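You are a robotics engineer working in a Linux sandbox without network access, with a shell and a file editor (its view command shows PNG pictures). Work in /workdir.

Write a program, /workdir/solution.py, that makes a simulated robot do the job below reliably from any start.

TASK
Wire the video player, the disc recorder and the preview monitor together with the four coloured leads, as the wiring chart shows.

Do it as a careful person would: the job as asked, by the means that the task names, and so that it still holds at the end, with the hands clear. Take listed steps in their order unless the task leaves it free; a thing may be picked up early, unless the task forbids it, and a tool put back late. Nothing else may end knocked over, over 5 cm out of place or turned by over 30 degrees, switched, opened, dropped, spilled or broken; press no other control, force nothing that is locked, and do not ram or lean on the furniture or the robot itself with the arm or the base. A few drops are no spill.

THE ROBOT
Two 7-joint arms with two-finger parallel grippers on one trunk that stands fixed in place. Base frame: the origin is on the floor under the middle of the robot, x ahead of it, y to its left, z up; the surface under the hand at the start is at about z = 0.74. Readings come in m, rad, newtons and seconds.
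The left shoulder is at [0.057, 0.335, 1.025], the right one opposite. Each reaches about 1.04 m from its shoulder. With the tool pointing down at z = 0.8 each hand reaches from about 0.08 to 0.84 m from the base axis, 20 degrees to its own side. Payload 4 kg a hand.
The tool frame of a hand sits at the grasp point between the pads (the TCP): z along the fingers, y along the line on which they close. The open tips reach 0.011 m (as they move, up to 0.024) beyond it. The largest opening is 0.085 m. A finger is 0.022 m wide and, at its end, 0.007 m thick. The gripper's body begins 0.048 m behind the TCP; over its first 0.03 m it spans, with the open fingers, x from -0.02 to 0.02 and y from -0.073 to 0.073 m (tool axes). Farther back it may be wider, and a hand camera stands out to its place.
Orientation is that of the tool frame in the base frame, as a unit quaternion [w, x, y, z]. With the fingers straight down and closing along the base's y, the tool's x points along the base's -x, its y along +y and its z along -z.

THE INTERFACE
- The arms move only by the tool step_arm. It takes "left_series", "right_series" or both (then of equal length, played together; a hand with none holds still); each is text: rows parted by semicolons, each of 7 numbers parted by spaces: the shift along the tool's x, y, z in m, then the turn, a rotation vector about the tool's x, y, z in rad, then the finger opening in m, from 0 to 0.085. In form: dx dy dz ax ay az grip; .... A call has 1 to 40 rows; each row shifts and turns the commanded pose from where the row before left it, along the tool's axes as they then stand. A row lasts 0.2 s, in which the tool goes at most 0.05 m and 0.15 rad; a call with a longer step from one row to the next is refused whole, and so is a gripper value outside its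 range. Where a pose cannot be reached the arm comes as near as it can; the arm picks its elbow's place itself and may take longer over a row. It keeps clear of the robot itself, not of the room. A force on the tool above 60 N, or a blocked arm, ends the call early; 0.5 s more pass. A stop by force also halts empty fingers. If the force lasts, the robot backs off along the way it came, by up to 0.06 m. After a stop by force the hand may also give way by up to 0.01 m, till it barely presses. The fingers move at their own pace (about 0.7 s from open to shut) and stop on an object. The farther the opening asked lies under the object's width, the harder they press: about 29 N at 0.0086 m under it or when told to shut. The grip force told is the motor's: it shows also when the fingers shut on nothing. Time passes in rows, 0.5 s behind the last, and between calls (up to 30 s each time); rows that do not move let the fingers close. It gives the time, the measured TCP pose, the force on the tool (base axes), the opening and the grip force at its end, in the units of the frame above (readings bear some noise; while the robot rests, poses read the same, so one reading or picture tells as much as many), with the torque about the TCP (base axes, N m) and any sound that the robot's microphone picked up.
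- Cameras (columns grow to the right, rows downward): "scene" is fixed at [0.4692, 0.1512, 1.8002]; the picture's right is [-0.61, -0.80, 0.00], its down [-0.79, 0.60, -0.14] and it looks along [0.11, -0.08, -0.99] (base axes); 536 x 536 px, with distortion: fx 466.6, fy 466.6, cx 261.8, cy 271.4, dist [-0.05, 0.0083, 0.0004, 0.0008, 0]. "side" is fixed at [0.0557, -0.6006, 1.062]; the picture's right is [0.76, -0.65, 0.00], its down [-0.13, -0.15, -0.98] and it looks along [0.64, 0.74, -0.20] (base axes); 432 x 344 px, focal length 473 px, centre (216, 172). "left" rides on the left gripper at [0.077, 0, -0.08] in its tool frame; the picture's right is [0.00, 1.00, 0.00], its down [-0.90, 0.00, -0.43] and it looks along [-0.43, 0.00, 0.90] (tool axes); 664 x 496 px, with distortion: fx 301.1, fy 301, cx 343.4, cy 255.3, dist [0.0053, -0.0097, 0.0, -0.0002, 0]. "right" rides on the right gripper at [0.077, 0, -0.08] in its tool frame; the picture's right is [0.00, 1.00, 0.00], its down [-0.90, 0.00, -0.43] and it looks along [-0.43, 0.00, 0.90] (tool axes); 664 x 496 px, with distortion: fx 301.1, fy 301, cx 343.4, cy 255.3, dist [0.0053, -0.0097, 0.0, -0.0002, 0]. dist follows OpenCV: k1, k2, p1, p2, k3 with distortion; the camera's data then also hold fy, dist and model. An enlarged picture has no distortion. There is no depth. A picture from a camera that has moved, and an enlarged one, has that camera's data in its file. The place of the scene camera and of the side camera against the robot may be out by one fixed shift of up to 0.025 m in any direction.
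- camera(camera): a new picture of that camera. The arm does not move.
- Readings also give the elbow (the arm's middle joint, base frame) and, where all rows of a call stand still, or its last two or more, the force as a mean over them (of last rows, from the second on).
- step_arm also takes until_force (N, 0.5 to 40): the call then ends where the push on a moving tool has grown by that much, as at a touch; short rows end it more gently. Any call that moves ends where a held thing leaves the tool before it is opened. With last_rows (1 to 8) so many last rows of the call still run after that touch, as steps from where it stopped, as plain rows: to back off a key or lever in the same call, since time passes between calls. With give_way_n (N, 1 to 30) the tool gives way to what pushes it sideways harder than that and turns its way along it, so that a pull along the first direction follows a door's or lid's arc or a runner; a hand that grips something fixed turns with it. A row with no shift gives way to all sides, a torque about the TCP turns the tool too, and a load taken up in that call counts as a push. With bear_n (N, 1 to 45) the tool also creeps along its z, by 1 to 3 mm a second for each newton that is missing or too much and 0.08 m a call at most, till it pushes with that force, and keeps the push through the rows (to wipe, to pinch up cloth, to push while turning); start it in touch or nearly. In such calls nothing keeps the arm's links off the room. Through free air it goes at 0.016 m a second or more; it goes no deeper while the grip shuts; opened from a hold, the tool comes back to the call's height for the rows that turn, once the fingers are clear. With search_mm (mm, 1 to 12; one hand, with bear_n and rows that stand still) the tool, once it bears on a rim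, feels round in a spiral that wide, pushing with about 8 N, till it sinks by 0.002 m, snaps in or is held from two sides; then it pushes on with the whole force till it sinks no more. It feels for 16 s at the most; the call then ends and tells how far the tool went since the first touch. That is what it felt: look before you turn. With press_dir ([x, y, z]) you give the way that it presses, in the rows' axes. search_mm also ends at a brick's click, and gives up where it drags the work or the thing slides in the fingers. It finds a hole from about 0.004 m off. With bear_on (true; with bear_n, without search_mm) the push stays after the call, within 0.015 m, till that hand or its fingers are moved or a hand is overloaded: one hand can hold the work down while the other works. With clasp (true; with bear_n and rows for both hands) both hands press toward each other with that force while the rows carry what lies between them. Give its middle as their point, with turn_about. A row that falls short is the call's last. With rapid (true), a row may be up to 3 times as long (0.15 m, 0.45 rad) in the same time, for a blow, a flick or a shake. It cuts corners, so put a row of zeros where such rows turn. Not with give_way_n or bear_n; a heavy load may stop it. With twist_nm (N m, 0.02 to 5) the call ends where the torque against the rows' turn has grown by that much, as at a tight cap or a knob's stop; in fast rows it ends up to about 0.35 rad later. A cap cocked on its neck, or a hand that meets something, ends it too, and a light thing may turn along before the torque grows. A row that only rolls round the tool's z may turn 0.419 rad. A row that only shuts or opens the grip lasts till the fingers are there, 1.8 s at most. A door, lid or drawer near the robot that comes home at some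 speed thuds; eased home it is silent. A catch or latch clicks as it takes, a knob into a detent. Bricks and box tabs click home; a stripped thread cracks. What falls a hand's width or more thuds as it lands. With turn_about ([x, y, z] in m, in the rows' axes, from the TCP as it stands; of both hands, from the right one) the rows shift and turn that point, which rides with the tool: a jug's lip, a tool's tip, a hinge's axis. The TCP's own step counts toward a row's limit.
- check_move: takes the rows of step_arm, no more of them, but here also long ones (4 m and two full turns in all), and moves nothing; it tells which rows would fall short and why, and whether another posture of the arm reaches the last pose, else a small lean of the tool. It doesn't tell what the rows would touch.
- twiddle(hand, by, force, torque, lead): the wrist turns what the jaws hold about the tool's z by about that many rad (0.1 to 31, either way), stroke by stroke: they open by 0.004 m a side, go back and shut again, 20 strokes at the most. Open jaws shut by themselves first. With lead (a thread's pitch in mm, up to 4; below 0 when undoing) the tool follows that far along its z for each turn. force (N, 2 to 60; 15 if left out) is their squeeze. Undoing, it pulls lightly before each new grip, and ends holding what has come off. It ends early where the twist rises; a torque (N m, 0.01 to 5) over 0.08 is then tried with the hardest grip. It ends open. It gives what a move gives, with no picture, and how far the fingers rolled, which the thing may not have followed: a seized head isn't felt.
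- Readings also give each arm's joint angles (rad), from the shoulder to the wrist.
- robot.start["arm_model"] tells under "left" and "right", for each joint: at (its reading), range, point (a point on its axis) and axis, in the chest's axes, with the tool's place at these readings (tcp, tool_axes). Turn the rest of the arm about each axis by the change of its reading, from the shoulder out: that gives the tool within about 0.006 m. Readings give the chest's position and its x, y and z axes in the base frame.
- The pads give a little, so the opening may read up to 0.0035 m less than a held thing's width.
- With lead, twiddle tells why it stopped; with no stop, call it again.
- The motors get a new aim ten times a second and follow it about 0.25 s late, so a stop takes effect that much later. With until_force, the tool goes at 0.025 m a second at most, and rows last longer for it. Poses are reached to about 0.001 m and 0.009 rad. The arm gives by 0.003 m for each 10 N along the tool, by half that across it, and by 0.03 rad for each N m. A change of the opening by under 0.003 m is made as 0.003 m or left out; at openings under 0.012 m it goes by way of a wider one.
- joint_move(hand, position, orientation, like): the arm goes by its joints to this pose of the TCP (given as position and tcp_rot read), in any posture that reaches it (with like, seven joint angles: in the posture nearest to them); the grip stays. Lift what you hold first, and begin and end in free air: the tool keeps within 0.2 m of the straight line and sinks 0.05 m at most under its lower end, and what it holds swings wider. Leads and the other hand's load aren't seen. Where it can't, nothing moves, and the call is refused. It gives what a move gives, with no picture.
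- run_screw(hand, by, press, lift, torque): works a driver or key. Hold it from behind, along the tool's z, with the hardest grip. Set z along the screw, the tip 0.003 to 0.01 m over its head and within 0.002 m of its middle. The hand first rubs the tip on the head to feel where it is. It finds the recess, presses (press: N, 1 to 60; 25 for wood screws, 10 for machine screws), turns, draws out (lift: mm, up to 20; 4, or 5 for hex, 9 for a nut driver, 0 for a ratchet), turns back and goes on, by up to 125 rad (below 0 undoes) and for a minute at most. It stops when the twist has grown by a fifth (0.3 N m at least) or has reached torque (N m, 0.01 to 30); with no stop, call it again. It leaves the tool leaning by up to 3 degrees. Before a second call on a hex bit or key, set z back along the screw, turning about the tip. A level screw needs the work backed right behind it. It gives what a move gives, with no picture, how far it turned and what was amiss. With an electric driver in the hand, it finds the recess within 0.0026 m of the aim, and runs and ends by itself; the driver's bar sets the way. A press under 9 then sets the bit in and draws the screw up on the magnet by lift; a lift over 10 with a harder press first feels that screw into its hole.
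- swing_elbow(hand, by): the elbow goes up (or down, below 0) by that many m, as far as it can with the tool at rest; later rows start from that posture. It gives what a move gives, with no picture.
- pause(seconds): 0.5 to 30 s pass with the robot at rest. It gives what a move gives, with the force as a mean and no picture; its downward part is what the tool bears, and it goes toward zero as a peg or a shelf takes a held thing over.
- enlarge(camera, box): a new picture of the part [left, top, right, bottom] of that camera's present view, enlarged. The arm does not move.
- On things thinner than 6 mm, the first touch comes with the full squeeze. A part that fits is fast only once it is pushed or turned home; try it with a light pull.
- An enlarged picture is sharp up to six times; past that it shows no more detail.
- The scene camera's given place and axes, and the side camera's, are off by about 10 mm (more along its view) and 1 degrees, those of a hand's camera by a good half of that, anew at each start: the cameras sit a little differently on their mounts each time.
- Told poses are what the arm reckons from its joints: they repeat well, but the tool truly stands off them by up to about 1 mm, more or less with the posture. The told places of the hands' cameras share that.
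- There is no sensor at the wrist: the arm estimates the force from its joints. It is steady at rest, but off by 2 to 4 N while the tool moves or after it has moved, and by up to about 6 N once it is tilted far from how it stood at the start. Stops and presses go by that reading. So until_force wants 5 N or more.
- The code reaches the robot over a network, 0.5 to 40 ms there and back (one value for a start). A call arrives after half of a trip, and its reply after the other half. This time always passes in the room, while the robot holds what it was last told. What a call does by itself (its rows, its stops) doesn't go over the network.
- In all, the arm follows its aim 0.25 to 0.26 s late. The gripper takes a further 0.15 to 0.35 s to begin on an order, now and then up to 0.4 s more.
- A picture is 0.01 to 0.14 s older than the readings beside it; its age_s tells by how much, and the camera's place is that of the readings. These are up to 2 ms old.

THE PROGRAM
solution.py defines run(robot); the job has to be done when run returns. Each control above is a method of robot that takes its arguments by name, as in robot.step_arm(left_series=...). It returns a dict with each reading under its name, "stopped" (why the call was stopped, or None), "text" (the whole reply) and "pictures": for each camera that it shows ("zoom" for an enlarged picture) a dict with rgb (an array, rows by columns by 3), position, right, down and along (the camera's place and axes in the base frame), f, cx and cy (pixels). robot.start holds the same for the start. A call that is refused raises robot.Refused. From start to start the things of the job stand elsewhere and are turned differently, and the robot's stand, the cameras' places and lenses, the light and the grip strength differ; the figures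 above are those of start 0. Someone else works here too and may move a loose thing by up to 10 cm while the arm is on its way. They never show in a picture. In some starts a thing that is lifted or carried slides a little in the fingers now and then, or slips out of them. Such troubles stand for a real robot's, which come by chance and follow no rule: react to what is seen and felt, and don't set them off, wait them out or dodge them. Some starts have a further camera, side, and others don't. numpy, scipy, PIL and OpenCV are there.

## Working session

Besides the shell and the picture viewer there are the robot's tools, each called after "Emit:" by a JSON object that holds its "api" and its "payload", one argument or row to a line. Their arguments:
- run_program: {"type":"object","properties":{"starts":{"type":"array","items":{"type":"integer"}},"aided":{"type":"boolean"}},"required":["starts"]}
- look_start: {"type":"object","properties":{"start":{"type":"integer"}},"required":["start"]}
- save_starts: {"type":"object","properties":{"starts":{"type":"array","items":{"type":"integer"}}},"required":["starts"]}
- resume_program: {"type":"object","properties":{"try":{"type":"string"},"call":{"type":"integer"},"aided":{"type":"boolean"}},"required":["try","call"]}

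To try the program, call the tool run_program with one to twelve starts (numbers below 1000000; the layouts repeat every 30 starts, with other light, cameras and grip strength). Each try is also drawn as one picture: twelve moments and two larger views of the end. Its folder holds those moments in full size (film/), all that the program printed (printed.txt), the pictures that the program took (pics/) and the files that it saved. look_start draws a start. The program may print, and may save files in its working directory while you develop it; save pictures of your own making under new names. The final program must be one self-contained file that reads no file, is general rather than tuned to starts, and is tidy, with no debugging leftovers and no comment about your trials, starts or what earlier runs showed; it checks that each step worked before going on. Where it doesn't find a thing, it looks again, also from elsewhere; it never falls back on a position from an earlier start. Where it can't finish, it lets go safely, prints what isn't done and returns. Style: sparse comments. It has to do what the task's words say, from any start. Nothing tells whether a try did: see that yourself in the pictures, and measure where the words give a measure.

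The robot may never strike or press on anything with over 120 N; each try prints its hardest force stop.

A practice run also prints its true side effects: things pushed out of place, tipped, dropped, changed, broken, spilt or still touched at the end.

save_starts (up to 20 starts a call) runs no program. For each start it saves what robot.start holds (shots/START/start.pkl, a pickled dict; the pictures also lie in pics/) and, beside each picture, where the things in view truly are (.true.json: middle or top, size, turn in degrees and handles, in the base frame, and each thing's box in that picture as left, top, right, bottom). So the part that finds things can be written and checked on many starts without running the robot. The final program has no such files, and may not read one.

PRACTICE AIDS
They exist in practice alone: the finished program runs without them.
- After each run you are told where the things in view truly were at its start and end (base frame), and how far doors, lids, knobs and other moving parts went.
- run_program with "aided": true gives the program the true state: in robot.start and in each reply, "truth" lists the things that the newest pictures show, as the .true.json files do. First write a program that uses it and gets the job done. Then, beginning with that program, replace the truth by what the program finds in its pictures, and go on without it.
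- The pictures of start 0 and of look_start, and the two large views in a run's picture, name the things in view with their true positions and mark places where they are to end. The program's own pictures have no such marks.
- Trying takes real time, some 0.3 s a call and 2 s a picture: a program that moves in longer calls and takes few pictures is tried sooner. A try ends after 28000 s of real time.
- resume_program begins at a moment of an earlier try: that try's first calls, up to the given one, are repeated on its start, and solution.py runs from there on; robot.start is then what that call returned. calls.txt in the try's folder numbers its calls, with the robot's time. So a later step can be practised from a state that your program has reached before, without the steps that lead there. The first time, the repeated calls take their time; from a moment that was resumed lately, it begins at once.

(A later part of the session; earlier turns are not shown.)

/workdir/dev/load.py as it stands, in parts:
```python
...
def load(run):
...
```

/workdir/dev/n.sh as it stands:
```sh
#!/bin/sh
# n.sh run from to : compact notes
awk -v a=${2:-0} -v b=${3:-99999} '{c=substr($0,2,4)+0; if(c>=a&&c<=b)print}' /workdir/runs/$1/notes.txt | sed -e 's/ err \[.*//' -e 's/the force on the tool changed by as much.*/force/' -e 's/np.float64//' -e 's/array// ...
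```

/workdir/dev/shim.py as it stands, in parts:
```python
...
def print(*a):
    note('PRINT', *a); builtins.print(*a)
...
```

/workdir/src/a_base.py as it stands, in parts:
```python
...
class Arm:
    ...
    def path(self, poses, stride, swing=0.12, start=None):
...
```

```bash
cd /workdir; grep -n "END" runs/020*/notes.txt; dev/n.sh 020_start6 0 470 150 | grep -v "  unit" | head -130
```

```text
runs/020_start1/notes.txt:188:[936  1316s] END seated 8 real 913s
runs/020_start18/notes.txt:124:[483   656s] END seated 8 real 434s
runs/020_start5/notes.txt:248:[1269  1539s] END seated 7 real 1008s
runs/020_start6/notes.txt:339:[1320  1394s] END seated 8 real 879s
[ 17 17s] SHORT ['right hand out of reach, approached as far as the arm can: row 7 (row 7: joint 3, 7 at its end (1 is at the shoulder); short by 0.03
[ 18 23s] posture right True
[ 27 30s] unit recorder 24 rings; moved [-7.7 5.3 0.6] -0.2 z 780.6 miss 0.3 [-0.1 -0. 0.1] [-2.4 1.2 2.7]
[ 40 43s] unit recorder 24 rings; moved [-0.4 -0.1 -0.5] 0.1 z 780.1 miss 0.2 [ 0.6 -0.1 0. ] [0.9 0.1 2.4]
[ 43 46s] unit player 6 rings; moved [-5.9 -0.2 -0.9] -0.1 z 779.1 miss 0.1
[ 46 49s] unit recorder 6 rings; moved [ 0.1 0. -0. ] -0.0 z 780.1 miss 0.2
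[ 49 52s] unit monitor 2 rings; moved [ 4.7 -0.5 0. ] -0.2 z 780.0 miss 0.0
[ 55 58s] survey 2 views: y(0.49,-0.03,-10) y(0.51,0.06,-10) w(0.54,0.22,-35) w(0.49,0.15,-35) r(0.59,-0.10,-10) r(0.61,-0.01,-10) b(0.50,-0.25,25) b(
[ 56 58s] MOVE left yellow [0.51 0.06] -10.0 tilt 22.0 -> ('player', 'out', 'yellow') cost 9.24
[ 62 67s] picked c [-1.4 0. 23.5] tilt 22.1 yaw 0.0 w 12.4 F 25.5 [-1. -2. 1.] q 1.00/2
[ 65 77s] held c [-0.9 0.5 24. ] tilt 22.1 yaw -0.0 w 12.4 q 0.91/1
[ 67 81s] unit player 4 rings; moved [-0.4 0.3 0.1] 0.0 z 779.2 miss 0.1
[ 68 81s] held c [-1. 0.6 24.1] tilt 22.1 yaw -0.0 w 12.4 q 0.94/1
[ 73 87s] enter [-5.7 -0.1 -0.3] [ 6.8 0.1 -1.2] F [-2.6 0.5 1.4]
[ 82 96s] push 6.8/3 7.5/6 8.0/8 8.4/11 9.1/13 9.7/15 side [0.2 1.4] SNAP
[ 83 96s] gap player out yellow 0.1 q 0.99/1
[ 89 101s] survey 2 views: y(0.50,-0.02,-55) w(0.54,0.22,-35) w(0.49,0.15,-35,y0.8) r(0.59,-0.10,-10) r(0.61,-0.02,-10) b(0.50,-0.26,25) b(0.54,-0.34,
[ 90 101s] MOVE left red [ 0.61 -0.02] -10.0 tilt 22.0 -> ('player', 'out', 'red') cost 7.96
[ 96 108s] picked c [-1.6 0. 24.2] tilt 22.2 yaw -0.0 w 12.4 F 26.2 [-0. 1. 2.] q 1.00/2
[ 99 120s] held c [-1.1 0.5 24.6] tilt 22.2 yaw -0.3 w 12.4 q 0.91/1
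[101 124s] unit player 2 rings; moved [-0.1 -0. 0.3] 0.0 z 779.4 miss 0.0
[102 124s] held c [-1.3 0.5 24.7] tilt 22.2 yaw -0.4 w 12.4 q 0.94/1
[107 130s] enter [-7.4 -0.4 -0.1] [ 4.6 0.1 -0.5] F [-5.6 1.5 1.2]
[117 138s] push 4.6/6 7.4/3 8.0/7 8.7/9 8.9/10 9.6/12 10.1/13 side [1.1 1.4] SNAP
[118 138s] gap player out red 0.1 q 1.00/1
[124 144s] survey 2 views: y(0.44,0.03,-80,c2.0) w(0.54,0.23,-35) w(0.49,0.15,-35,y0.2) r(0.59,-0.09,-35) b(0.50,-0.26,25) b(0.54,-0.34,25)
[126 146s] MOVE right white [0.49 0.15] -35.0 tilt 22.0 -> ('recorder', 'in', 'white') cost 5.16
[132 156s] picked c [-2. 0. 23.9] tilt 21.8 yaw 0.0 w 12.4 F 25.8 [-0. -1. 4.] q 1.00/2
[135 168s] held c [-1.7 0.5 23.8] tilt 21.8 yaw -0.0 w 12.4 q 0.96/1
[137 172s] unit recorder 3 rings; moved [ 1.4 0.7 -0.3] -0.0 z 779.8 miss 0.1
[138 172s] held c [-1.6 0.5 23.7] tilt 21.7 yaw -0.1 w 12.4 q 0.52/10
[143 178s] enter [-6.9 -0.5 -0.4] [6.2 0.2 0.4] F [-4.9 -0.6 2. ]
[152 187s] push 6.2/5 6.9/8 7.6/10 8.0/12 8.3/14 8.7/16 side [-1.9 1.9] SNAP
[153 187s] gap recorder in white -0.1 q 1.00/1
[169 206s] survey 5 views: y?(0.44,0.00,-72,c5.9) w(0.55,0.19,50,c1.5) r(0.59,-0.09,-35) b(0.50,-0.26,25) b(0.54,-0.34,25)
[171 208s] MOVE right blue [ 0.54 -0.34] 25.0 tilt 28.0 -> ('monitor', 'in', 'yellow') cost 6.43
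[177 215s] picked c [-1.4 0. 24.8] tilt 27.9 yaw -0.0 w 12.4 F 25.5 [-1. -3. 4.] q 1.00/2
[180 221s] held c [-1.4 0.6 24.8] tilt 27.9 yaw 0.4 w 12.4 q 0.86/1
[182 225s] unit monitor 2 rings; moved [-0. 0.5 -0.3] -0.1 z 779.7 miss 0.1
[183 225s] held c [-1.4 0.6 24.8] tilt 27.9 yaw 0.5 w 12.4 q 0.88/1
[190 236s] step_arm stopped: stopped in row 3 (right hand): it sank and bears again, or is held from two sides; the com []
[190 236s] FEEL
[190 236s] enter [-6.8 -0.5 0.1] [3.2 0.1 1.6] [6.9 0.5 0.2] F [-0.7 -0. -1.2]
[200 245s] push 6.9/1 6.9/4 6.9/7 7.5/9 7.8/11 8.8/12 9.0/14 side [0.6 0.1] SNAP
[201 245s] gap monitor in yellow 0.5 q 1.00/1
[216 258s] survey 5 views: y?(0.44,0.01,-74,c4.9) w(0.55,0.19,50,c2.0) r(0.59,-0.09,-35) b(0.60,-0.20,15)
[217 258s] MOVE right blue [ 0.6 -0.2] 15.0 tilt 22.0 -> ('recorder', 'out', 'yellow') cost 5.47
[223 266s] picked c [-2.1 0. 23.4] tilt 22.0 yaw -0.0 w 12.4 F 25.2 [-1. -2. 0.] q 1.00/2
[226 274s] held c [-1.9 0.5 23.2] tilt 22.0 yaw 0.2 w 12.4 q 0.78/1
[228 278s] unit recorder 4 rings; moved [-0.5 -1.2 0.6] 0.3 z 780.4 miss 0.1
[229 278s] held c [-1.8 0.5 23.1] tilt 21.9 yaw 0.2 w 12.4 q 0.87/1
[234 284s] enter [-6.3 -0.5 -0.3] [ 5.1 -0.3 -0.7] F [-5.8 0. -0.6]
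[244 294s] push 5.1/6 8.0/5 8.7/7 8.9/9 9.0/11 9.5/13 10.3/16 side [-0.5 2.1] SNAP
[245 294s] gap recorder out yellow 0.5 q 1.00/1
[259 305s] survey 5 views: y(0.44,0.01,-75,c4.0) w(0.55,0.20,50) r(0.59,-0.09,-35)
[260 305s] MOVE left white [0.55 0.2 ] 50.0 tilt 22.0 -> ('player', 'out', 'white') cost 3.78
[266 314s] picked c [-0.9 0. 26.4] tilt 22.2 yaw -0.0 w 12.8 F 25.2 [-2. 1. 6.] q 1.00/2
[269 320s] held c [-0.5 0.6 27.3] tilt 25.4 yaw -0.3 w 12.4 q 0.54/10
[272 323s] held c [-0.6 0.8 27.2] tilt 22.4 yaw 0.1 w 12.4 q 0.53/10
[274 328s] unit player 1 rings; moved [0.2 0.2 0.4] 0.0 z 779.9 miss 0.0
[275 328s] held c [-1.2 0.9 27.7] tilt 25.1 yaw 0.1 w 12.4 q 0.47/10
[282 353s] FEEL
[282 353s] enter [-7.7 0.1 -0.1] [-0.3 -1.4 -1.9] [9.8 1.7 0.3] F [-11.1 2.5 -3. ]
[288 361s] PRINT Trying again: the left hand was stopped: fell short
[303 376s] survey 5 views: y(0.44,0.02,-80,c4.0) w?(0.61,0.16,5) r(0.59,-0.09,-35)
[305 378s] MOVE right red [ 0.59 -0.09] -35.0 tilt 22.0 -> ('recorder', 'in', 'red') cost 5.39
[311 386s] picked c [-2.1 0. 22.9] tilt 22.1 yaw -0.0 w 12.4 F 25.5 [-2. -2. 1.] q 1.00/2
[314 392s] held c [-2. 0.5 22.8] tilt 22.1 yaw -0.1 w 12.4 q 0.91/1
[316 396s] unit recorder 2 rings; moved [ 1.1 0.5 -0.9] -0.1 z 779.5 miss 0.1
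[317 396s] held c [-1.9 0.5 22.7] tilt 22.1 yaw -0.2 w 12.4 q 0.94/1
[324 421s] FEEL
[324 421s] enter [-7. -0.4 0.1] [ 4.3 0.2 -0.2] [11.2 2.3 2.5] F [-8.4 -0.6 -3. ]
[334 431s] PRINT Trying again: the right hand was stopped: fell short
[348 443s] survey 5 views: y(0.42,0.02,-90) w?(0.61,0.19,24) r?(0.48,0.08,54,c2.0)
[349 443s] MOVE left white [0.57 0.16] 48.0 tilt 2.9 -> ('drag', ([0.48, 0.14]), (20.9)) cost 8.67
[352 448s] PRINT Trying again: the left hand was stopped: fell short
[368 465s] survey 5 views: y(0.42,0.02,-90) w?(0.61,0.16,11) r?(0.64,-0.06,-6)
[370 467s] MOVE right yellow [0.42 0.02] -90.0 tilt 22.0 -> ('recorder', 'in', 'yellow') cost 3.17
[376 476s] picked c [-2.3 0. 24. ] tilt 22.1 yaw -0.0 w 12.4 F 25.0 [-1. -0. 2.] q 1.00/2
[379 483s] held c [-2.3 0.5 23.9] tilt 22.0 yaw -0.2 w 12.4 q 0.92/1
[381 487s] unit recorder 1 rings; moved [-0.2 0. -0.5] -0.3 z 779.5 miss 0.1
[383 490s] unit recorder 1 rings; moved [-0.2 0. 0.1] -0.1 z 779.6 miss 0.1
[384 490s] held c [-2.3 0.4 23.9] tilt 22.0 yaw -0.2 w 12.4 q 0.94/1
[389 496s] enter [-7.4 -0.2 0. ] [ 6.2 -0.2 -0.3] F [-3.2 0.5 2.6]
[403 508s] push 6.2/3 6.6/5 7.1/7 8.0/10 8.1/11 9.9/12 11.5/12 13.4/13 15.0/13 17.2/13 18.1/13 20.1/14 side [1. 0.] NO SNAP
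[404 508s] gap recorder in yellow None q 0.33/9
[419 522s] survey 5 views: y?(0.66,-0.01,-16) w?(0.61,0.15,-0) r?(0.47,0.06,66,c2.2)
[420 522s] MOVE right yellow [0.58 0.02] -18.0 tilt 2.9 -> ('drag', ([0.45, 0.06]), (-18.5)) cost 12.52
[422 525s] PRINT Trying again: the yellow cord is not where it was
[437 538s] survey 5 views: y?(0.65,-0.01,-20) w?(0.61,0.16,5) r?(0.66,-0.09,-22)
[438 538s] MOVE right red [ 0.61 -0.07] -22.0 tilt 2.9 -> ('drag', ([ 0.48, -0.1 ]), (3.8)) cost 5.79
[440 542s] PRINT Trying again: the red cord is not where it was
[455 556s] survey 5 views: y?(0.65,-0.01,-18) w?(0.61,0.15,-0) r?(0.65,-0.09,-12)
[456 556s] MOVE right red [ 0.59 -0.06] -28.0 tilt 2.9 -> ('drag', ([ 0.5 , -0.07]), (-5.2)) cost 6.11
[458 560s] PRINT Trying again: the red cord is not where it was
```

```bash
cd /workdir && for r in runs/014* runs/015* runs/020*; do awk -v r=${r#runs/} '/MOVE/{m=$0; sub(/.*-> /,"",m); sub(/ cost.*/,"",m); gsub(/[\x27(),]/,"",m); arm=$0; sub(/.*MOVE /,"",arm); sub(/ .*/,"",arm)} /FEEL/{f="FEEL"} /  push/{p=$0; sub(/.*push /,"",p); n=split(p,a," "); if(m ~ /recorder in (yellow|white)/ || p ~ /NO SNAP/ || n>13) print r, arm, m, f, p; f=""}' $r/notes.txt; done | sed -e 's/  */ /g' | cut -c1-210
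```

```text
014_start13 right recorder in yellow 6.1/3 6.9/5 7.3/7 7.8/9 8.3/11 8.6/13 side [-1.8 1.6] SNAP
014_start13 right recorder in white 6.4/4 7.1/7 7.6/10 8.0/12 9.0/14 side [-1.2 2.8] SNAP
014_start15 left recorder in white 6.3/4 7.1/6 7.6/8 8.0/9 8.5/12 9.3/15 side [0.5 1.6] SNAP
014_start15 left recorder in yellow 5.8/6 6.3/7 6.9/10 7.3/12 7.9/14 11.7/8* side [-0.1 -0.7] SNAP
015_start0 left recorder in white 4.0/8 6.0/8 6.1/11 8.1/12 8.3/13 9.1/15 side [1.5 2.2] SNAP
015_start0 right recorder in yellow 5.9/7 6.1/7 6.7/10 7.0/13 7.3/14 12.3/6* side [0.6 0.4] SNAP
015_start1 right recorder in yellow 6.3/5 6.7/6 7.3/8 7.9/11 8.1/12 8.7/15 side [-1.4 0.6] SNAP
015_start18 left recorder in yellow 6.2/4 6.5/7 6.9/9 7.6/11 8.3/12 8.9/15 side [0.8 1.4] SNAP
015_start18 left recorder in white 6.7/6 7.3/9 7.6/11 8.0/13 8.5/15 side [1.2 1.1] SNAP
015_start2 right recorder in yellow 5.0/7 5.1/8 5.7/12 6.3/14 6.7/16 side [-2.9 2.8] SNAP
015_start2 left recorder in white 6.6/4 7.1/8 7.4/10 7.9/11 8.5/14 8.6/14 side [0.6 1.8] SNAP
015_start3 right recorder in yellow 4.5/0 4.5/3 4.5/7 5.2/10 5.6/11 6.1/13 6.6/15 side [-1.7 1.7] SNAP
015_start3 left recorder in white 7.2/6 7.5/8 8.0/10 9.1/12 9.3/13 9.8/15 side [2. 1.1] SNAP
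015_start4 right recorder in yellow 8.1/9 8.3/11 9.1/13 9.6/15 side [-2.1 2.2] SNAP
015_start4 right recorder in white 7.5/6 8.2/8 8.6/10 8.9/12 9.4/15 side [-0.9 0.3] SNAP
015_start5 left recorder in white 4.9/5 4.9/7 5.1/11 6.1/12 6.6/14 side [0.3 1.3] SNAP
015_start6 left recorder in white 6.2/6 6.6/8 7.5/10 7.9/13 8.4/16 side [2.6 2.3] SNAP
015_start6 left drag array[ 0.51 -0.02] np.float6464.7 12.7/0 12.8/4 12.8/7 13.5/8 14.3/11 14.3/15 15.0/16 15.9/18 18.2/18 20.6/18 side [-1.6 -1. ] NO SNAP
020_start1 right recorder in yellow 6.7/4 7.1/6 7.9/8 8.3/10 8.7/13 9.4/15 side [-1.4 1.7] SNAP
020_start1 right recorder in white 6.6/3 7.5/6 7.8/7 7.9/12 8.0/13 9.7/16 13.1/10 13.1/15 side [-1.1 2. ] SNAP
020_start1 right player out white 5.5/5 5.9/6 6.3/6 8.5/5 9.1/8 9.4/11 9.7/13 10.7/14 15.5/8* side [ 2. -1.5] SNAP
020_start18 left recorder in white FEEL 11.6/7 11.3/9 11.3/13 11.3/15 side [-0.4 1.3] SNAP
020_start18 left recorder in yellow FEEL 11.0/-0 10.9/4 11.0/8 10.9/10 10.9/12 10.9/16 17.5/7* side [-0.6 -2.7] SNAP
020_start5 left recorder in white FEEL 10.7/-0 10.7/4 10.7/7 10.6/11 10.7/13 10.8/16 side [1. 1.2] SNAP
020_start5 right recorder in yellow FEEL 12.8/1 12.9/5 12.9/7 12.8/9 12.8/12 14.1/14 14.2/14 17.4/11 19.3/12 side [1.2 0.9] NO SNAP
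020_start5 left recorder in yellow 6.5/4 7.3/5 9.8/4 9.9/7 10.0/12 9.9/13 11.8/13 13.9/13 16.7/14 17.6/15 21.8/10 side [ 0.6 -0.5] NO SNAP
020_start5 left recorder in yellow 17.7/0 17.7/4 17.8/6 17.8/10 18.3/12 19.2/13 side [0.8 1.4] NO SNAP
020_start5 left recorder in yellow 6.1/3 6.7/4 8.4/2 9.1/6 9.1/11 10.6/12 13.8/9 13.7/13 17.1/12 18.0/12 19.5/14 side [ 0.7 -0.2] NO SNAP
020_start5 left recorder in yellow 16.9/0 16.9/5 16.9/7 17.0/10 17.0/13 17.1/15 22.0/12 side [0.5 1.4] NO SNAP
020_start5 left recorder in yellow FEEL 7.7/0 7.7/5 7.7/8 7.8/11 7.7/14 11.4/8 11.4/14 12.2/16 14.5/13 14.6/19 17.1/17 19.1/18 side [ 0.1 -0.4] NO SNAP
020_start6 right recorder in white 6.2/5 6.9/8 7.6/10 8.0/12 8.3/14 8.7/16 side [-1.9 1.9] SNAP
020_start6 right recorder in yellow FEEL 6.2/3 6.6/5 7.1/7 8.0/10 8.1/11 9.9/12 11.5/12 13.4/13 15.0/13 17.2/13 18.1/13 20.1/14 side [1. 0.] NO SNAP
020_start6 right recorder in yellow 5.4/6 7.7/4 7.8/7 7.9/10 7.9/11 10.2/10 12.1/11 12.7/14 14.0/19 19.5/8 side [ 5.2 -2. ] NO SNAP
020_start6 left recorder in red 6.0/10 8.6/7 8.5/10 8.6/12 8.6/16 11.0/13 10.9/17 15.1/15 16.2/16 18.0/16 20.1/16 side [1.5 1.9] NO SNAP
```

```bash
cd /workdir && dev/n.sh 020_start5 50 470 150 | grep -E "MOVE|PRINT|survey|enter|FEEL|gap|SHORT|stopped|held .* q 0.[0-6]" | head -60; echo; dev/n.sh 020_start18 50 500 150 | grep -B3 -E "PRINT|FEEL"
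```

```text
[ 57 62s] survey 2 views: y(0.48,-0.01,-20,c0.4) y(0.50,0.07,-20,c2.0) w(0.51,0.26,-30) w(0.55,0.34,-30) r(0.56,-0.05,-10) r(0.58,0.04,-10) b(0.50,-0.
[ 58 62s] MOVE left red [0.58 0.04] -10.0 tilt 22.0 -> ('player', 'out', 'red') cost 5.49
[ 75 92s] enter [-7.4 0. 0.3] [ 5.9 0.1 -0.1] F [-5.1 0.8 -0.1]
[ 85 101s] gap player out red 0.5 q 1.00/1
[ 91 107s] survey 2 views: y(0.50,0.07,-25,c1.2,r0.8) y(0.50,0.05,0,c3.1) w(0.51,0.26,-30) w(0.55,0.34,-30) r(0.55,-0.04,-45) b(0.50,-0.12,30) b(0.55,
[ 92 107s] MOVE left white [0.51 0.26] -30.0 tilt 22.0 -> ('recorder', 'in', 'white') cost 6.40
[104 131s] held c [-2.8 1. 24.4] tilt 22.0 yaw -0.4 w 12.4 q 0.60/10
[111 156s] step_arm stopped: stopped in row 3 (left hand): it sank and bears again, or is held from two sides; the comm []
[111 156s] FEEL
[111 156s] enter [-7.7 0.4 -0.1] [4.1 0.1 0. ] [10.7 1.8 1.4] F [ 0.4 0.1 -0.6]
[121 164s] gap recorder in white -0.1 q 1.00/1
[145 188s] survey 9 views: y(0.50,0.06,0,c6.0) w(0.53,0.30,60) r(0.56,-0.04,-50) b(0.55,-0.20,30) b(0.50,-0.12,30)
[146 188s] MOVE right yellow [0.43 0.06] -2.0 tilt 2.9 -> ('drag', ([ 0.38, -0.06]), (45.0)) cost 4.29
[162 214s] survey 2 views: y(0.47,-0.02,10) y(0.50,0.09,10,c2.0,w1.0,r1.0) w(0.53,0.30,60) r(0.56,-0.04,-50) b(0.50,-0.12,30) b(0.55,-0.20,30)
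[164 216s] MOVE right yellow [0.41 0.07] 8.0 tilt 2.9 -> ('drag', ([ 0.38, -0.06]), (50.7)) cost 5.20
[180 240s] survey 2 views: y(0.47,-0.02,60) y(0.43,0.02,50) w(0.53,0.29,60) r(0.55,-0.04,-55) b(0.50,-0.12,30) b(0.55,-0.20,30)
[181 240s] MOVE left white [0.53 0.29] 60.0 tilt 22.0 -> ('player', 'out', 'white') cost 1.50
[200 267s] step_arm stopped: stopped in row 3 (left hand): it sank and bears again, or is held from two sides; the comm []
[200 267s] FEEL
[200 267s] enter [-7.2 0.2 0.2] [ 4.4 0.3 -0.5] [ 8.1 0.4 -0.4] F [ 0.6 -0.1 -0.3]
[211 277s] gap player out white -0.1 q 0.84/9
[217 282s] survey 2 views: y(0.43,0.02,50) y(0.47,-0.02,55) r(0.55,-0.04,-55) b(0.50,-0.12,30) b(0.55,-0.20,30)
[219 286s] MOVE right red [ 0.55 -0.04] -55.0 tilt 22.0 -> ('recorder', 'in', 'red') cost 1.06
[240 317s] step_arm stopped: stopped in row 3 (right hand): it sank and bears again, or is held from two sides; the com []
[240 317s] FEEL
[240 317s] enter [-8.7 0.7 0.2] [ 3.1 0.6 -1.4] [ 8.1 0.4 -0.7] F [ 0.7 0.1 -0.3]
[251 327s] gap recorder in red -0.1 q 0.99/1
[254 329s] survey 1 views: y(0.47,-0.03,60) y(0.43,0.02,50) b(0.50,-0.12,30) b(0.55,-0.20,30)
[256 333s] MOVE left blue [ 0.5 -0.12] 30.0 tilt 22.0 -> ('recorder', 'out', 'yellow') cost 0.81
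[275 378s] FEEL
[275 378s] enter [-6.8 -0.1 0.4] [ 4.1 -0. 0.4] [10.7 0.6 0.2] F [-9.4 1.7 -1.1]
[281 384s] PRINT Trying again: the left hand was stopped: fell short
[296 398s] survey 5 views: y(0.43,0.02,50) y(0.47,-0.03,60,c2.0,b0.8) b(0.55,-0.19,-35) b?(0.64,-0.04,-2)
[298 402s] MOVE right blue [ 0.55 -0.19] -35.0 tilt 28.0 -> ('monitor', 'in', 'yellow') cost 0.79
[315 428s] enter [-6. 0.3 1.3] [ 6.4 0.5 -0.4] F [-5.4 0.6 2.5]
[325 437s] gap monitor in yellow 0.3 q 1.00/1
[340 451s] survey 5 views: y(0.47,-0.03,60) y(0.43,0.02,50) b?(0.64,-0.04,-0)
[342 453s] MOVE left yellow [0.43 0.02] 50.0 tilt 22.0 -> ('player', 'out', 'yellow') cost 0.83
[361 505s] FEEL
[361 505s] enter [-7.7 -0.7 0. ] [ 4. -0.3 -0.1] [10.5 -0.7 1.2] F [-5.7 -1.2 -2.7]
[369 513s] gap player out yellow 0.1 q 1.00/1
[383 526s] survey 5 views: y(0.47,0.03,-70) b?(0.64,-0.04,6)
[384 526s] MOVE right yellow [0.47 0.03] -70.0 tilt 22.0 -> ('recorder', 'in', 'yellow') cost 0.39
[403 571s] step_arm stopped: stopped in row 3 (right hand): it sank and bears again, or is held from two sides; the com []
[403 571s] FEEL
[403 571s] enter [-8.3 0.5 0.1] [ 3.6 0.8 -0.4] [12.8 3.2 -0.6] F [-1.3 -0.5 -0.3]
[415 581s] gap recorder in yellow None q 0.32/9
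[430 596s] survey 5 views: y?(0.65,0.09,-18) b?(0.64,-0.04,2)
[431 596s] MOVE right blue [ 0.59 -0.05] 22.0 tilt 2.9 -> ('drag', ([ 0.54, -0.12]), (41.0)) cost 3.01
[438 605s] step_arm stopped: stopped in row 6 (right hand): force
[454 620s] survey 5 views: y?(0.65,0.09,-28) b?(0.65,-0.04,2)
[456 624s] MOVE right blue [ 0.6 -0.05] 22.0 tilt 2.9 -> ('drag', ([ 0.55, -0.12]), (40.7)) cost 5.01
[463 633s] step_arm stopped: stopped in row 5 (right hand): force

[ 65 91s] unit player 4 rings; moved [-0.5 0.8 -0.4] -0.0 z 779.1 miss 0.1
[ 66 91s] held c [-2. 0.3 24.3] tilt 22.1 yaw -0.5 w 12.5 q 0.93/1
[ 73 107s] step_arm stopped: stopped in row 3 (left hand): it sank and bears again, or is held from two sides; the comm []
[ 73 107s] FEEL
--
[116 162s] held c [-1.6 0.3 24.8] tilt 22.1 yaw 0.0 w 12.5 q 0.89/1
[118 166s] unit recorder 2 rings; moved [ 0.6 0.5 -0.9] -0.1 z 779.2 miss 0.1
[119 166s] held c [-2.3 0.2 23.8] tilt 15.2 yaw -0.0 w 12.5 q 0.55/10
[126 192s] FEEL
--
[134 199s] gap recorder in white -0.0 q 1.00/1
[143 209s] survey 3 views: y(0.46,0.55,25) w(0.33,0.55,100,y1.0) r(0.56,0.41,75) r(0.65,0.39,75) b(0.72,0.28,45) b(0.79,0.22,45)
[144 209s] MOVE left yellow [0.46 0.55] 25.0 tilt 22.0 -> ('recorder', 'in', 'yellow') cost 4.80
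[149 217s] PRINT Trying again: something lies under the fingers at the yellow lead
--
[221 310s] survey 5 views: y(0.55,0.48,0) w?(0.45,0.50,92,c2.0,y1.0) r(0.65,0.39,75) r(0.56,0.41,80,c2.0,w0.7) b(0.71,0.34,70)
[223 323s] posture left True
[224 323s] MOVE left yellow [0.55 0.48] 0.0 tilt 22.0 -> ('recorder', 'in', 'yellow') cost 4.33
[229 329s] PRINT Trying again: something lies under the fingers at the yellow lead
--
[281 395s] unit recorder 2 rings; moved [1.5 2.7 0.1] -0.6 z 779.3 miss 0.1
[282 395s] held c [-1.4 0.3 24.4] tilt 22.1 yaw -0.5 w 12.5 q 0.93/1
[289 412s] step_arm stopped: stopped in row 3 (left hand): it sank and bears again, or is held from two sides; the comm []
[289 412s] FEEL
--
[344 491s] held c [-1.5 0.3 23.8] tilt 22.1 yaw -0.1 w 12.5 q 0.87/1
[346 495s] unit player 1 rings; moved [0.1 0.2 0.4] 0.0 z 779.6 miss 0.1
[347 495s] held c [-1.6 0.3 23.9] tilt 22.2 yaw -0.1 w 12.5 q 0.87/1
[354 519s] FEEL
--
[362 527s] gap player out red -0.1 q 1.00/1
[365 530s] survey 1 views: r(0.53,0.41,-5) b(0.71,0.34,70)
[366 530s] MOVE left blue [0.71 0.34] 70.0 tilt 22.0 -> ('recorder', 'out', 'yellow') cost 0.32
[371 536s] PRINT Trying again: something lies under the fingers at the blue lead
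--
[476 648s] gap recorder in red 0.1 q 0.97/1
[479 650s] gap recorder out yellow 0.6 q 1.00/1
[482 652s] gap monitor in yellow 0.7 q 1.00/1
[483 656s] PRINT All four leads are plugged in.
```

```bash
cd /workdir && cat > dev/t_units.py <<'E'
import sys; sys.path.insert(0,'/workdir/dev')
import pickle, numpy as np
for run in sys.argv[1:]:
    L=pickle.load(open(f'/workdir/runs/{run}/log.pkl','rb')); last={}; print('==',run)
    for v in L['views']:
        for t in v['truth'] or []:
            if t['name'] in('disc recorder','video player','preview monitor'):
                cur=np.r_[t['centre'][:2],t['yaw']/1000]; k=t['name'].split()[1]
                if k in last and np.abs(cur-last[k]).max()>0.0009: print(' ',v['call'],k,'moved',((cur-last[k])*1000).round(),'est yaw err',round(np.degrees(v['units'][k][1])-t['yaw']-90,1) if k in v['units'] else '')
                last[k]=cur
E
python dev/t_units.py 020_start6 020_start5 020_start18 020_start1 015_start0 015_start2 015_start3 015_start4 014_start13 014_start15 | awk '/==/{n=0} n++<9'
```

```text
== 020_start6
  201 recorder moved [1. 0. 0.] est yaw err -0.1
  337 recorder moved [ 6.  2. -2.] est yaw err 2.1
  404 recorder moved [ 6.  1. -2.] est yaw err 3.7
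  531 recorder moved [ 6. -1. -1.] est yaw err 4.0
  659 recorder moved [ 4.  0. -1.] est yaw err 4.4
== 020_start5
  121 recorder moved [1. 1. 0.] est yaw err 0.0
  415 recorder moved [ 5.  1. -2.] est yaw err 1.5
  626 recorder moved [ 5.  1. -2.] est yaw err 3.3
  796 recorder moved [ 5.  0. -2.] est yaw err 4.6
  811 recorder moved [ 2.  0. -1.] est yaw err 5.6
  914 recorder moved [ 7. -2. -2.] est yaw err 6.9
  914 player moved [3. 0. 1.] est yaw err -0.9
== 020_start18
  134 recorder moved [ 0.  2. -1.] est yaw err 0.9
  300 recorder moved [ 1.  2. -1.] est yaw err 1.3
== 020_start1
  164 recorder moved [1. 1. 0.] est yaw err 0.1
  643 recorder moved [ 2.  0. -1.] est yaw err 0.7
== 015_start0
== 015_start2
== 015_start3
  84 recorder moved [ 0.  0. -1.] est yaw err 0.7
  230 recorder moved [3. 0. 2.] est yaw err -1.4
  273 recorder moved [1. 1. 0.] est yaw err -1.4
  466 player moved [-36.   8.  -7.] est yaw err 7.6
  469 recorder moved [-24.  40.  -7.] est yaw err 7.4
== 015_start4
== 014_start13
== 014_start15
  116 recorder moved [1. 0. 0.] est yaw err -0.1
```

```bash
cd /workdir && cat > dev/x_push.py <<'E'
import numpy as np
from scipy.spatial.transform import Rotation as R
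np.set_printoptions(suppress=True,precision=1,linewidth=200)
def run(robot):
    S='right'; st=dict(robot.start)
    def meas():
        w,x,y,z=st[S+'_tcp_rot']; return np.array(st[S+'_position']),R.from_quat([x,y,z,w]).as_matrix()
    p0,A=meas(); yaw=np.arctan2(-A[0,1],A[1,1]); F=R.from_rotvec([0,0,yaw]).as_matrix()
    def row(d=(0,0,0),rot=(0,0,0)): return ' '.join(f'{v:.6f}' for v in (*(A.T@F@np.array(d)*1e-3),*(A.T@F@np.radians(rot)),0))
    def go(*rows,**k):
        r=robot.step_arm(right_series='; '.join(rows),**k); st.update(r)
        print((meas()[0]-p0)@F*1e3,np.array(st[S+'_ft_force'])@F,[l for l in r['text'].splitlines() if l.startswith('heard')],r['stopped'] or '')
        return 'snap' in r['text']
    print('yaw',np.degrees(yaw),np.array(st[S+'_ft_force'])@F)
    VARIANT
E
sed 's/VARIANT/go(row((0,1.2,0),(0,0,-2.3)))\n    for i in range(12):\n        if go(row((2,0,0))): break/' dev/x_push.py > solution.py; tail -4 solution.py
```

```text
    print('yaw',np.degrees(yaw),np.array(st[S+'_ft_force'])@F)
    go(row((0,1.2,0),(0,0,-2.3)))
    for i in range(12):
        if go(row((2,0,0))): break
```

Emit:
{"api": "resume_program", "payload": {
  "try": "020_start6",
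  "call": 389
}}

```text
start 6: the program ran to its end; ended at 502 s after 8 calls; force stops 0; side effects: dub yellow lead b is still touched; picture: runs/021_start6/film.png
truly, at the start (base frame, m): white phono lead middle [0.421, 0.26, 0.743]; white phono plug middle [0.544, 0.224, 0.746], turned -127.0 degrees; white phono plug middle [0.49, 0.152, 0.746], turned -127.0 degrees; yellow phono lead middle [0.385, 0.036, 0.744]; yellow phono plug middle [0.512, 0.057, 0.746], turned -101.0 degrees; yellow phono plug middle [0.495, -0.032, 0.746], turned -101.0 degrees; red phono lead middle [0.482, -0.035, 0.743]; red phono plug middle [0.608, -0.014, 0.746], turned -101.0 degrees; red phono plug middle [0.591, -0.102, 0.746], turned -101.0 degrees; blue phono lead middle [0.411, -0.348, 0.743]; blue phono plug middle [0.498, -0.255, 0.746], turned -64.0 degrees; blue phono plug middle [0.538, -0.335, 0.746], turned -64.0 degrees; video player middle [0.743, 0.233, 0.786], turned -92.0 degrees; disc recorder middle [0.77, -0.125, 0.779], turned -90.0 degrees; preview monitor middle [0.777, -0.436, 0.83], turned -118.0 degrees
truly, at the end (base frame, m): white phono lead middle [0.528, 0.046, 0.759]; white phono plug middle [0.612, 0.161, 0.78], turned -92.0 degrees; white phono plug middle [0.659, -0.029, 0.78], turned -92.0 degrees; yellow phono lead middle [0.529, 0.1, 0.763]; yellow phono plug middle [0.614, 0.197, 0.78], turned -92.0 degrees; yellow phono plug middle [0.66, 0.007, 0.779], turned -93.0 degrees; red phono lead middle [0.526, 0.024, 0.756]; red phono plug middle [0.612, 0.125, 0.78], turned -92.0 degrees; red phono plug middle [0.657, -0.066, 0.78], turned -92.0 degrees; blue phono lead middle [0.558, -0.23, 0.759]; blue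 phono plug middle [0.655, -0.138, 0.78], turned -92.0 degrees; blue phono plug middle [0.682, -0.33, 0.78], turned -117.0 degrees; disc recorder middle [0.778, -0.123, 0.779], turned -92.0 degrees; video player middle [0.743, 0.233, 0.786], turned -92.0 degrees; wiring chart middle [1.017, -0.011, 0.873], turned -85.0 degrees
yaw -0.09086712283586126 [-4.5 -1.5  1.2]
[ 0.2  1.5 -0.4] [-4.1 -4.   1. ] [] 
[ 0.7  1.3 -0.2] [-7.2 -4.6  2.1] [] 
[ 1.   1.3 -0.2] [-8.8 -4.4  2.6] [] 
[ 1.7  1.4 -0.4] [-10.9  -4.5   2.7] [] 
[ 2.2  1.5 -0.3] [-13.1  -4.7   2.5] [] 
[ 4.   2.  -0.5] [-14.9  -5.4   4. ] [] 
[ 6.9  2.3 -0.7] [-11.3  -4.6   0.3] [] 
[ 9.2  2.1 -0.9] [-13.1  -5.2   3.7] ['heard: snap']
```

```bash
cd /workdir && sed 's/VARIANT/go(row((-4,0,0)))\n    go(row((24,0,0)),row((0,0,0)),row((-10,0,0)))/' dev/x_push.py > solution.py
```

```text
(no output)
```

Emit:
{"api": "resume_program", "payload": {
  "try": "020_start6",
  "call": 389
}}

```text
start 6: the program ran to its end; ended at 498 s after 2 calls; force stops 0; side effects: dub yellow lead b is still touched; picture: runs/022_start6/film.png
truly, at the start (base frame, m): white phono lead middle [0.421, 0.26, 0.743]; white phono plug middle [0.544, 0.224, 0.746], turned -127.0 degrees; white phono plug middle [0.49, 0.152, 0.746], turned -127.0 degrees; yellow phono lead middle [0.385, 0.036, 0.744]; yellow phono plug middle [0.512, 0.057, 0.746], turned -101.0 degrees; yellow phono plug middle [0.495, -0.032, 0.746], turned -101.0 degrees; red phono lead middle [0.482, -0.035, 0.743]; red phono plug middle [0.608, -0.014, 0.746], turned -101.0 degrees; red phono plug middle [0.591, -0.102, 0.746], turned -101.0 degrees; blue phono lead middle [0.411, -0.348, 0.743]; blue phono plug middle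 [0.498, -0.255, 0.746], turned -64.0 degrees; blue phono plug middle [0.538, -0.335, 0.746], turned -64.0 degrees; video player middle [0.743, 0.233, 0.786], turned -92.0 degrees; disc recorder middle [0.77, -0.125, 0.779], turned -90.0 degrees; preview monitor middle [0.777, -0.436, 0.83], turned -118.0 degrees
truly, at the end (base frame, m): white phono lead middle [0.53, 0.047, 0.759]; white phono plug middle [0.612, 0.161, 0.78], turned -92.0 degrees; white phono plug middle [0.663, -0.027, 0.78], turned -93.0 degrees; yellow phono lead middle [0.528, 0.099, 0.763]; yellow phono plug middle [0.614, 0.197, 0.78], turned -92.0 degrees; yellow phono plug middle [0.659, 0.008, 0.779], turned -90.0 degrees; red phono lead middle [0.528, 0.025, 0.756]; red phono plug middle [0.612, 0.125, 0.78], turned -92.0 degrees; red phono plug middle [0.661, -0.064, 0.78], turned -93.0 degrees; blue phono lead middle [0.56, -0.228, 0.759]; blue phono plug middle [0.657, -0.136, 0.78], turned -93.0 degrees; blue phono plug middle [0.682, -0.33, 0.78], turned -117.0 degrees; disc recorder middle [0.781, -0.123, 0.779], turned -93.0 degrees; video player middle [0.743, 0.233, 0.786], turned -92.0 degrees; wiring chart middle [1.017, -0.011, 0.873], turned -85.0 degrees
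yaw -0.09086712283586126 [-4.5 -1.5  1.2]
[-0.3 -0.  -0.1] [ 1.6 -0.4 -1.1] [] 
[10.4  2.4 -1.1] [-0.   1.7 -2.1] []
```

```bash
cd /workdir && python - <<'E'
s=open('dev/x_push.py').read()
s=s.replace('VARIANT','''go(row((2,0,0)),row((2,0,0)))
    for i in range(8):
        rock=[(0,2.3,0),(0,-2.3,2.6),(0,-2.3,-2.6),(0,2.3,-2.6),(0,0,2.6)]
        if go(row((1.5,0,0)),*[row(rot=r) for r in rock for _ in (0,)],turn_about=[-0.0208,0,0.0315]): break''')
open('solution.py','w').write(s)
E
```

```text
(no output)
```

Emit:
{"api": "resume_program", "payload": {
  "try": "020_start6",
  "call": 389
}}

```text
start 6: the program ran to its end; ended at 504 s after 5 calls; force stops 0; side effects: dub yellow lead b is still touched; picture: runs/023_start6/film.png
truly, at the start (base frame, m): white phono lead middle [0.421, 0.26, 0.743]; white phono plug middle [0.544, 0.224, 0.746], turned -127.0 degrees; white phono plug middle [0.49, 0.152, 0.746], turned -127.0 degrees; yellow phono lead middle [0.385, 0.036, 0.744]; yellow phono plug middle [0.512, 0.057, 0.746], turned -101.0 degrees; yellow phono plug middle [0.495, -0.032, 0.746], turned -101.0 degrees; red phono lead middle [0.482, -0.035, 0.743]; red phono plug middle [0.608, -0.014, 0.746], turned -101.0 degrees; red phono plug middle [0.591, -0.102, 0.746], turned -101.0 degrees; blue phono lead middle [0.411, -0.348, 0.743]; blue phono plug middle [0.498, -0.255, 0.746], turned -64.0 degrees; blue phono plug middle [0.538, -0.335, 0.746], turned -64.0 degrees; video player middle [0.743, 0.233, 0.786], turned -92.0 degrees; disc recorder middle [0.77, -0.125, 0.779], turned -90.0 degrees; preview monitor middle [0.777, -0.436, 0.83], turned -118.0 degrees
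truly, at the end (base frame, m): white phono lead middle [0.528, 0.045, 0.759]; white phono plug middle [0.612, 0.161, 0.78], turned -92.0 degrees; white phono plug middle [0.657, -0.03, 0.78], turned -92.0 degrees; yellow phono lead middle [0.528, 0.099, 0.763]; yellow phono plug middle [0.614, 0.197, 0.78], turned -92.0 degrees; yellow phono plug middle [0.658, 0.005, 0.779], turned -91.0 degrees; red phono lead middle [0.525, 0.023, 0.756]; red phono plug middle [0.612, 0.125, 0.78], turned -92.0 degrees; red phono plug middle [0.656, -0.066, 0.78], turned -91.0 degrees; blue phono lead middle [0.558, -0.231, 0.759]; blue phono plug middle [0.654, -0.139, 0.78], turned -92.0 degrees; blue phono plug middle [0.682, -0.33, 0.78], turned -117.0 degrees; disc recorder middle [0.777, -0.123, 0.779], turned -92.0 degrees; video player middle [0.743, 0.233, 0.786], turned -92.0 degrees; wiring chart middle [1.017, -0.011, 0.873], turned -85.0 degrees
yaw -0.09086712283586126 [-4.5 -1.5  1.2]
[ 1.4  0.1 -0.2] [-9.4 -3.4  2.5] [] 
[ 2.   0.3 -1. ] [-9.3 -2.7  1.6] [] 
[ 2.8  0.3 -0.8] [-10.3  -3.3   3.7] [] 
[ 3.6  0.2 -0.8] [-11.8  -4.7   2.1] [] 
[ 7.6  0.2 -0.7] [-10.2  -3.4   0.7] ['heard: snap']
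```

```bash
cd /workdir && dev/n.sh 020_start1 50 936 140 | grep -E "MOVE|PRINT|survey|FEEL|SHORT|stopped|held .* q 0.[0-6]" | head -75
```

```text
[ 63 80s] survey 3 views: y(0.60,-0.12,-15) y(0.62,-0.03,-20) w(0.58,0.18,-40) w(0.64,0.25,-35) r(0.65,-0.16,10) r(0.55,-0.03,40) b(0.69,-0.
[ 65 83s] MOVE left white [0.58 0.18] -40.0 tilt 22.0 -> ('recorder', 'in', 'white') cost 4.53
[ 74 104s] held c [-4. 0.9 23.6] tilt 22.0 yaw -0.0 w 12.0 q 0.20/10
[ 77 106s] held c [-2.3 -0.9 24.5] tilt 31.1 yaw 0.1 w 12.0 q 0.28/10
[ 77 106s] PRINT Trying again: the white plug has slid in the fingers
[ 79 120s] step_arm stopped: stopped in row 4 (left hand): force
[ 96 138s] survey 5 views: y(0.60,-0.12,-15) y(0.62,-0.03,-20) w(0.59,0.20,-40,c2.0) w?(0.59,0.17,-114,c2.0) r(0.65,-0.16,10) r(0.55,-0.03,3
[ 97 138s] MOVE left red [ 0.55 -0.03] 35.0 tilt 22.0 -> ('player', 'out', 'red') cost 7.76
[106 157s] held c [ 1. -0.7 25. ] tilt 20.4 yaw -0.1 w 12.4 q 0.36/10
[109 159s] held c [-3.2 -0.4 24.1] tilt 21.9 yaw 0.2 w 12.4 q 0.32/10
[109 159s] PRINT Trying again: the red plug has slid in the fingers
[137 196s] survey 9 views: y(0.60,-0.12,-20,c0.5,r0.8) y(0.62,-0.03,-20) w(0.58,0.18,-25,c2.0) r(0.58,-0.14,-45) r(0.56,-0.02,55,c0.8) b(0.6
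[138 196s] MOVE right red [ 0.58 -0.14] -45.0 tilt 22.0 -> ('recorder', 'in', 'red') cost 5.30
[157 240s] FEEL
[188 271s] survey 9 views: y(0.62,-0.03,-20,r1.0) y(0.60,-0.12,-20,c2.0,r1.0) w(0.59,0.20,-45,c2.0) w?(0.59,0.17,-116,c2.0) r(0.55,-0.02,95,
[190 275s] MOVE right blue [ 0.71 -0.37] -15.0 tilt 22.0 -> ('recorder', 'out', 'yellow') cost 9.40
[233 332s] survey 5 views: y(0.62,-0.03,-20,r1.0) y(0.60,-0.12,-20,c2.1,r1.0) w(0.59,0.20,-45,c2.0) w(0.75,-0.33,180) r(0.55,-0.02,95,c1.0) 
[235 334s] MOVE left yellow [ 0.62 -0.03] -20.0 tilt 22.0 -> ('player', 'out', 'yellow') cost 7.31
[244 356s] held c [-3.3 -0.9 24.1] tilt 24.6 yaw 0.1 w 12.4 q 0.44/10
[247 358s] held c [-2.7 -0.8 24.2] tilt 22.1 yaw -0.0 w 12.4 q 0.43/10
[247 358s] PRINT Trying again: the yellow plug has slid in the fingers
[265 388s] survey 5 views: y(0.62,-0.02,-45) y(0.58,-0.10,-65,c2.0,r1.0) w(0.58,0.18,-25,c2.0) w?(0.60,0.19,38,c2.0) r(0.55,-0.01,125) b(0.6
[266 388s] MOVE right blue [ 0.62 -0.36] -45.0 tilt 28.0 -> ('monitor', 'in', 'yellow') cost 8.47
[316 442s] survey 9 views: y(0.62,-0.02,-50) y(0.59,-0.09,-30,c2.0,r1.0) w(0.58,0.18,-20,c2.0) w?(0.60,0.19,37,c2.0) r(0.55,-0.01,125)
[317 442s] MOVE left red [ 0.55 -0.01] 125.0 tilt 22.0 -> ('player', 'out', 'red') cost 7.57
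[326 463s] held c [-1.4 1. 23.9] tilt 22.2 yaw 0.1 w 12.4 q 0.32/10
[329 466s] held c [ 0.5 -0.3 24.9] tilt 30.6 yaw 0.0 w 12.4 q 0.28/10
[329 466s] PRINT Trying again: the red plug has slid in the fingers
[357 504s] survey 9 views: y(0.62,-0.02,-50) y(0.60,-0.10,-30,c2.0,r1.0) w(0.59,0.20,-45,c2.0) w(0.37,-0.11,-90) r(0.55,-0.01,140)
[358 504s] MOVE right yellow [ 0.52 -0.05] -28.0 tilt 2.9 -> ('drag', ([0.4 , 0.01]), (-29.3)) cost 6.13
[387 543s] survey 7 views: y(0.49,-0.06,-40) y(0.58,-0.01,-50,c2.0) w(0.58,0.18,-25,c2.0) w?(0.60,0.19,45,c2.0) r(0.56,0.00,125,c2.0)
[389 546s] MOVE right yellow [0.54 0.04] -38.0 tilt 2.9 -> ('drag', ([0.43, 0.12]), (-39.8)) cost 8.98
[413 578s] survey 5 views: y(0.48,-0.05,-40) y(0.48,0.08,-55) w(0.58,0.18,-20,c2.0) w?(0.60,0.19,34,c2.0) r(0.56,-0.00,140)
[414 578s] MOVE right yellow [ 0.48 -0.05] -40.0 tilt 22.0 -> ('recorder', 'in', 'yellow') cost 2.61
[466 636s] survey 9 views: y(0.51,0.10,40) w(0.58,0.18,-25,c2.0) w(0.31,-0.36,90) r(0.55,-0.00,135,y1.0)
[468 639s] MOVE left yellow [0.51 0.1 ] 40.0 tilt 22.0 -> ('player', 'out', 'yellow') cost 4.61
[477 655s] held c [-1.6 -0.7 23.8] tilt 21.8 yaw 0.0 w 12.4 q 0.46/10
[480 658s] held c [-1. -0.6 23.7] tilt 21.8 yaw 0.1 w 12.4 q 0.44/10
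[483 663s] held c [-2. -0.6 23.9] tilt 21.8 yaw -0.1 w 12.4 q 0.42/10
[490 677s] step_arm stopped: stopped in row 3 (left hand): it sank and bears again, or is held from two sides; the comm []
[490 677s] FEEL
[526 712s] survey 9 views: w(0.59,0.20,-45,c2.0) r(0.56,-0.00,140)
[527 712s] MOVE right red [ 0.56 -0. ] 140.0 tilt 5.0 -> ('relay', ([ 0.49, -0.03]), (270.1)) cost 2.99
[557 753s] survey 7 views: w(0.59,0.20,-40,c2.0) w?(0.59,0.17,-104,c3.7) r(0.50,-0.03,150)
[559 756s] MOVE right red [ 0.5 -0.03] 150.0 tilt 5.0 -> ('relay', ([ 0.49, -0.03]), (270.1)) cost 5.19
[594 800s] survey 9 views: w(0.59,0.20,-40,c2.0) r(0.50,-0.03,150)
[596 803s] MOVE left white [0.56 0.23] -44.0 tilt 2.9 -> ('drag', ([0.51, 0.24]), (-25.4)) cost 3.10
[611 821s] survey 2 views: w(0.55,0.22,-25) w(0.58,0.18,-10) r(0.50,-0.02,150)
[613 826s] MOVE right white [0.58 0.18] -10.0 tilt 28.0 -> ('recorder', 'in', 'white') cost 1.81
[626 853s] held c [-2. 1. 24.7] tilt 24.8 yaw 0.2 w 12.4 q 0.62/10
[650 880s] survey 2 views: w(0.56,0.20,65) r(0.50,-0.02,150,c2.0)
[651 880s] MOVE left white [0.56 0.2 ] 65.0 tilt 22.0 -> ('player', 'out', 'white') cost 0.32
[660 892s] held c [-4.8 -1.4 23.8] tilt 22.9 yaw 0.1 w 12.4 q 0.41/10
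[663 895s] held c [-3.1 -1. 24.8] tilt 28.0 yaw 0.0 w 12.4 q 0.31/10
[663 895s] PRINT Trying again: the white plug has slid in the fingers
[673 909s] survey 2 views: w(0.56,0.20,60) r(0.50,-0.02,155,c0.5)
[675 914s] MOVE right white [0.56 0.2 ] 60.0 tilt 28.0 -> ('player', 'out', 'white') cost 1.50
[687 932s] held c [-2.9 1.1 25.4] tilt 32.3 yaw 0.5 w 12.4 q 0.52/10
[712 960s] survey 2 views: r(0.50,-0.02,150)
[717 965s] MOVE right red [ 0.55 -0.06] 128.0 tilt 2.9 -> ('drag', ([ 0.53, -0.1 ]), (289.3)) cost 3.46
[729 980s] survey 1 views: r(0.52,-0.04,150)
[730 980s] MOVE right red [ 0.52 -0.04] 150.0 tilt 5.0 -> ('relay', ([ 0.5 , -0.03]), (270.3)) cost 1.91
[743 1002s] survey 1 views: r(0.50,-0.03,145)
[745 1006s] MOVE left red [ 0.5 -0.03] 145.0 tilt 22.0 -> ('player', 'out', 'red') cost 3.07
[754 1026s] held c [-3.5 0.7 24.6] tilt 22.1 yaw 0.1 w 12.4 q 0.43/10
[757 1029s] held c [-4.6 -1.5 24.5] tilt 27.8 yaw 0.1 w 12.4 q 0.38/10
[757 1029s] PRINT Trying again: the red plug has slid in the fingers
[764 1048s] survey 1 views: r(0.51,-0.03,165)
[766 1052s] MOVE right red [ 0.58 -0.11] 94.6 tilt 2.9 -> ('drag', ([ 0.5 , -0.15]), (266.2)) cost 3.46
[778 1072s] survey 1 views: r(0.50,-0.03,155)
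[779 1072s] MOVE right red [ 0.55 -0.12] 95.0 tilt 2.9 -> ('drag', ([ 0.47, -0.16]), (256.3)) cost 3.36
[791 1093s] survey 1 views: r(0.49,-0.17,-85)
[792 1093s] MOVE right red [ 0.49 -0.17] -85.0 tilt 28.0 -> ('player', 'out', 'red') cost 0.44
[807 1126s] PRINT Trying again: the player's socket is not where it was
[849 1183s] survey 1 views: r(0.49,-0.16,0,c0.4)
```

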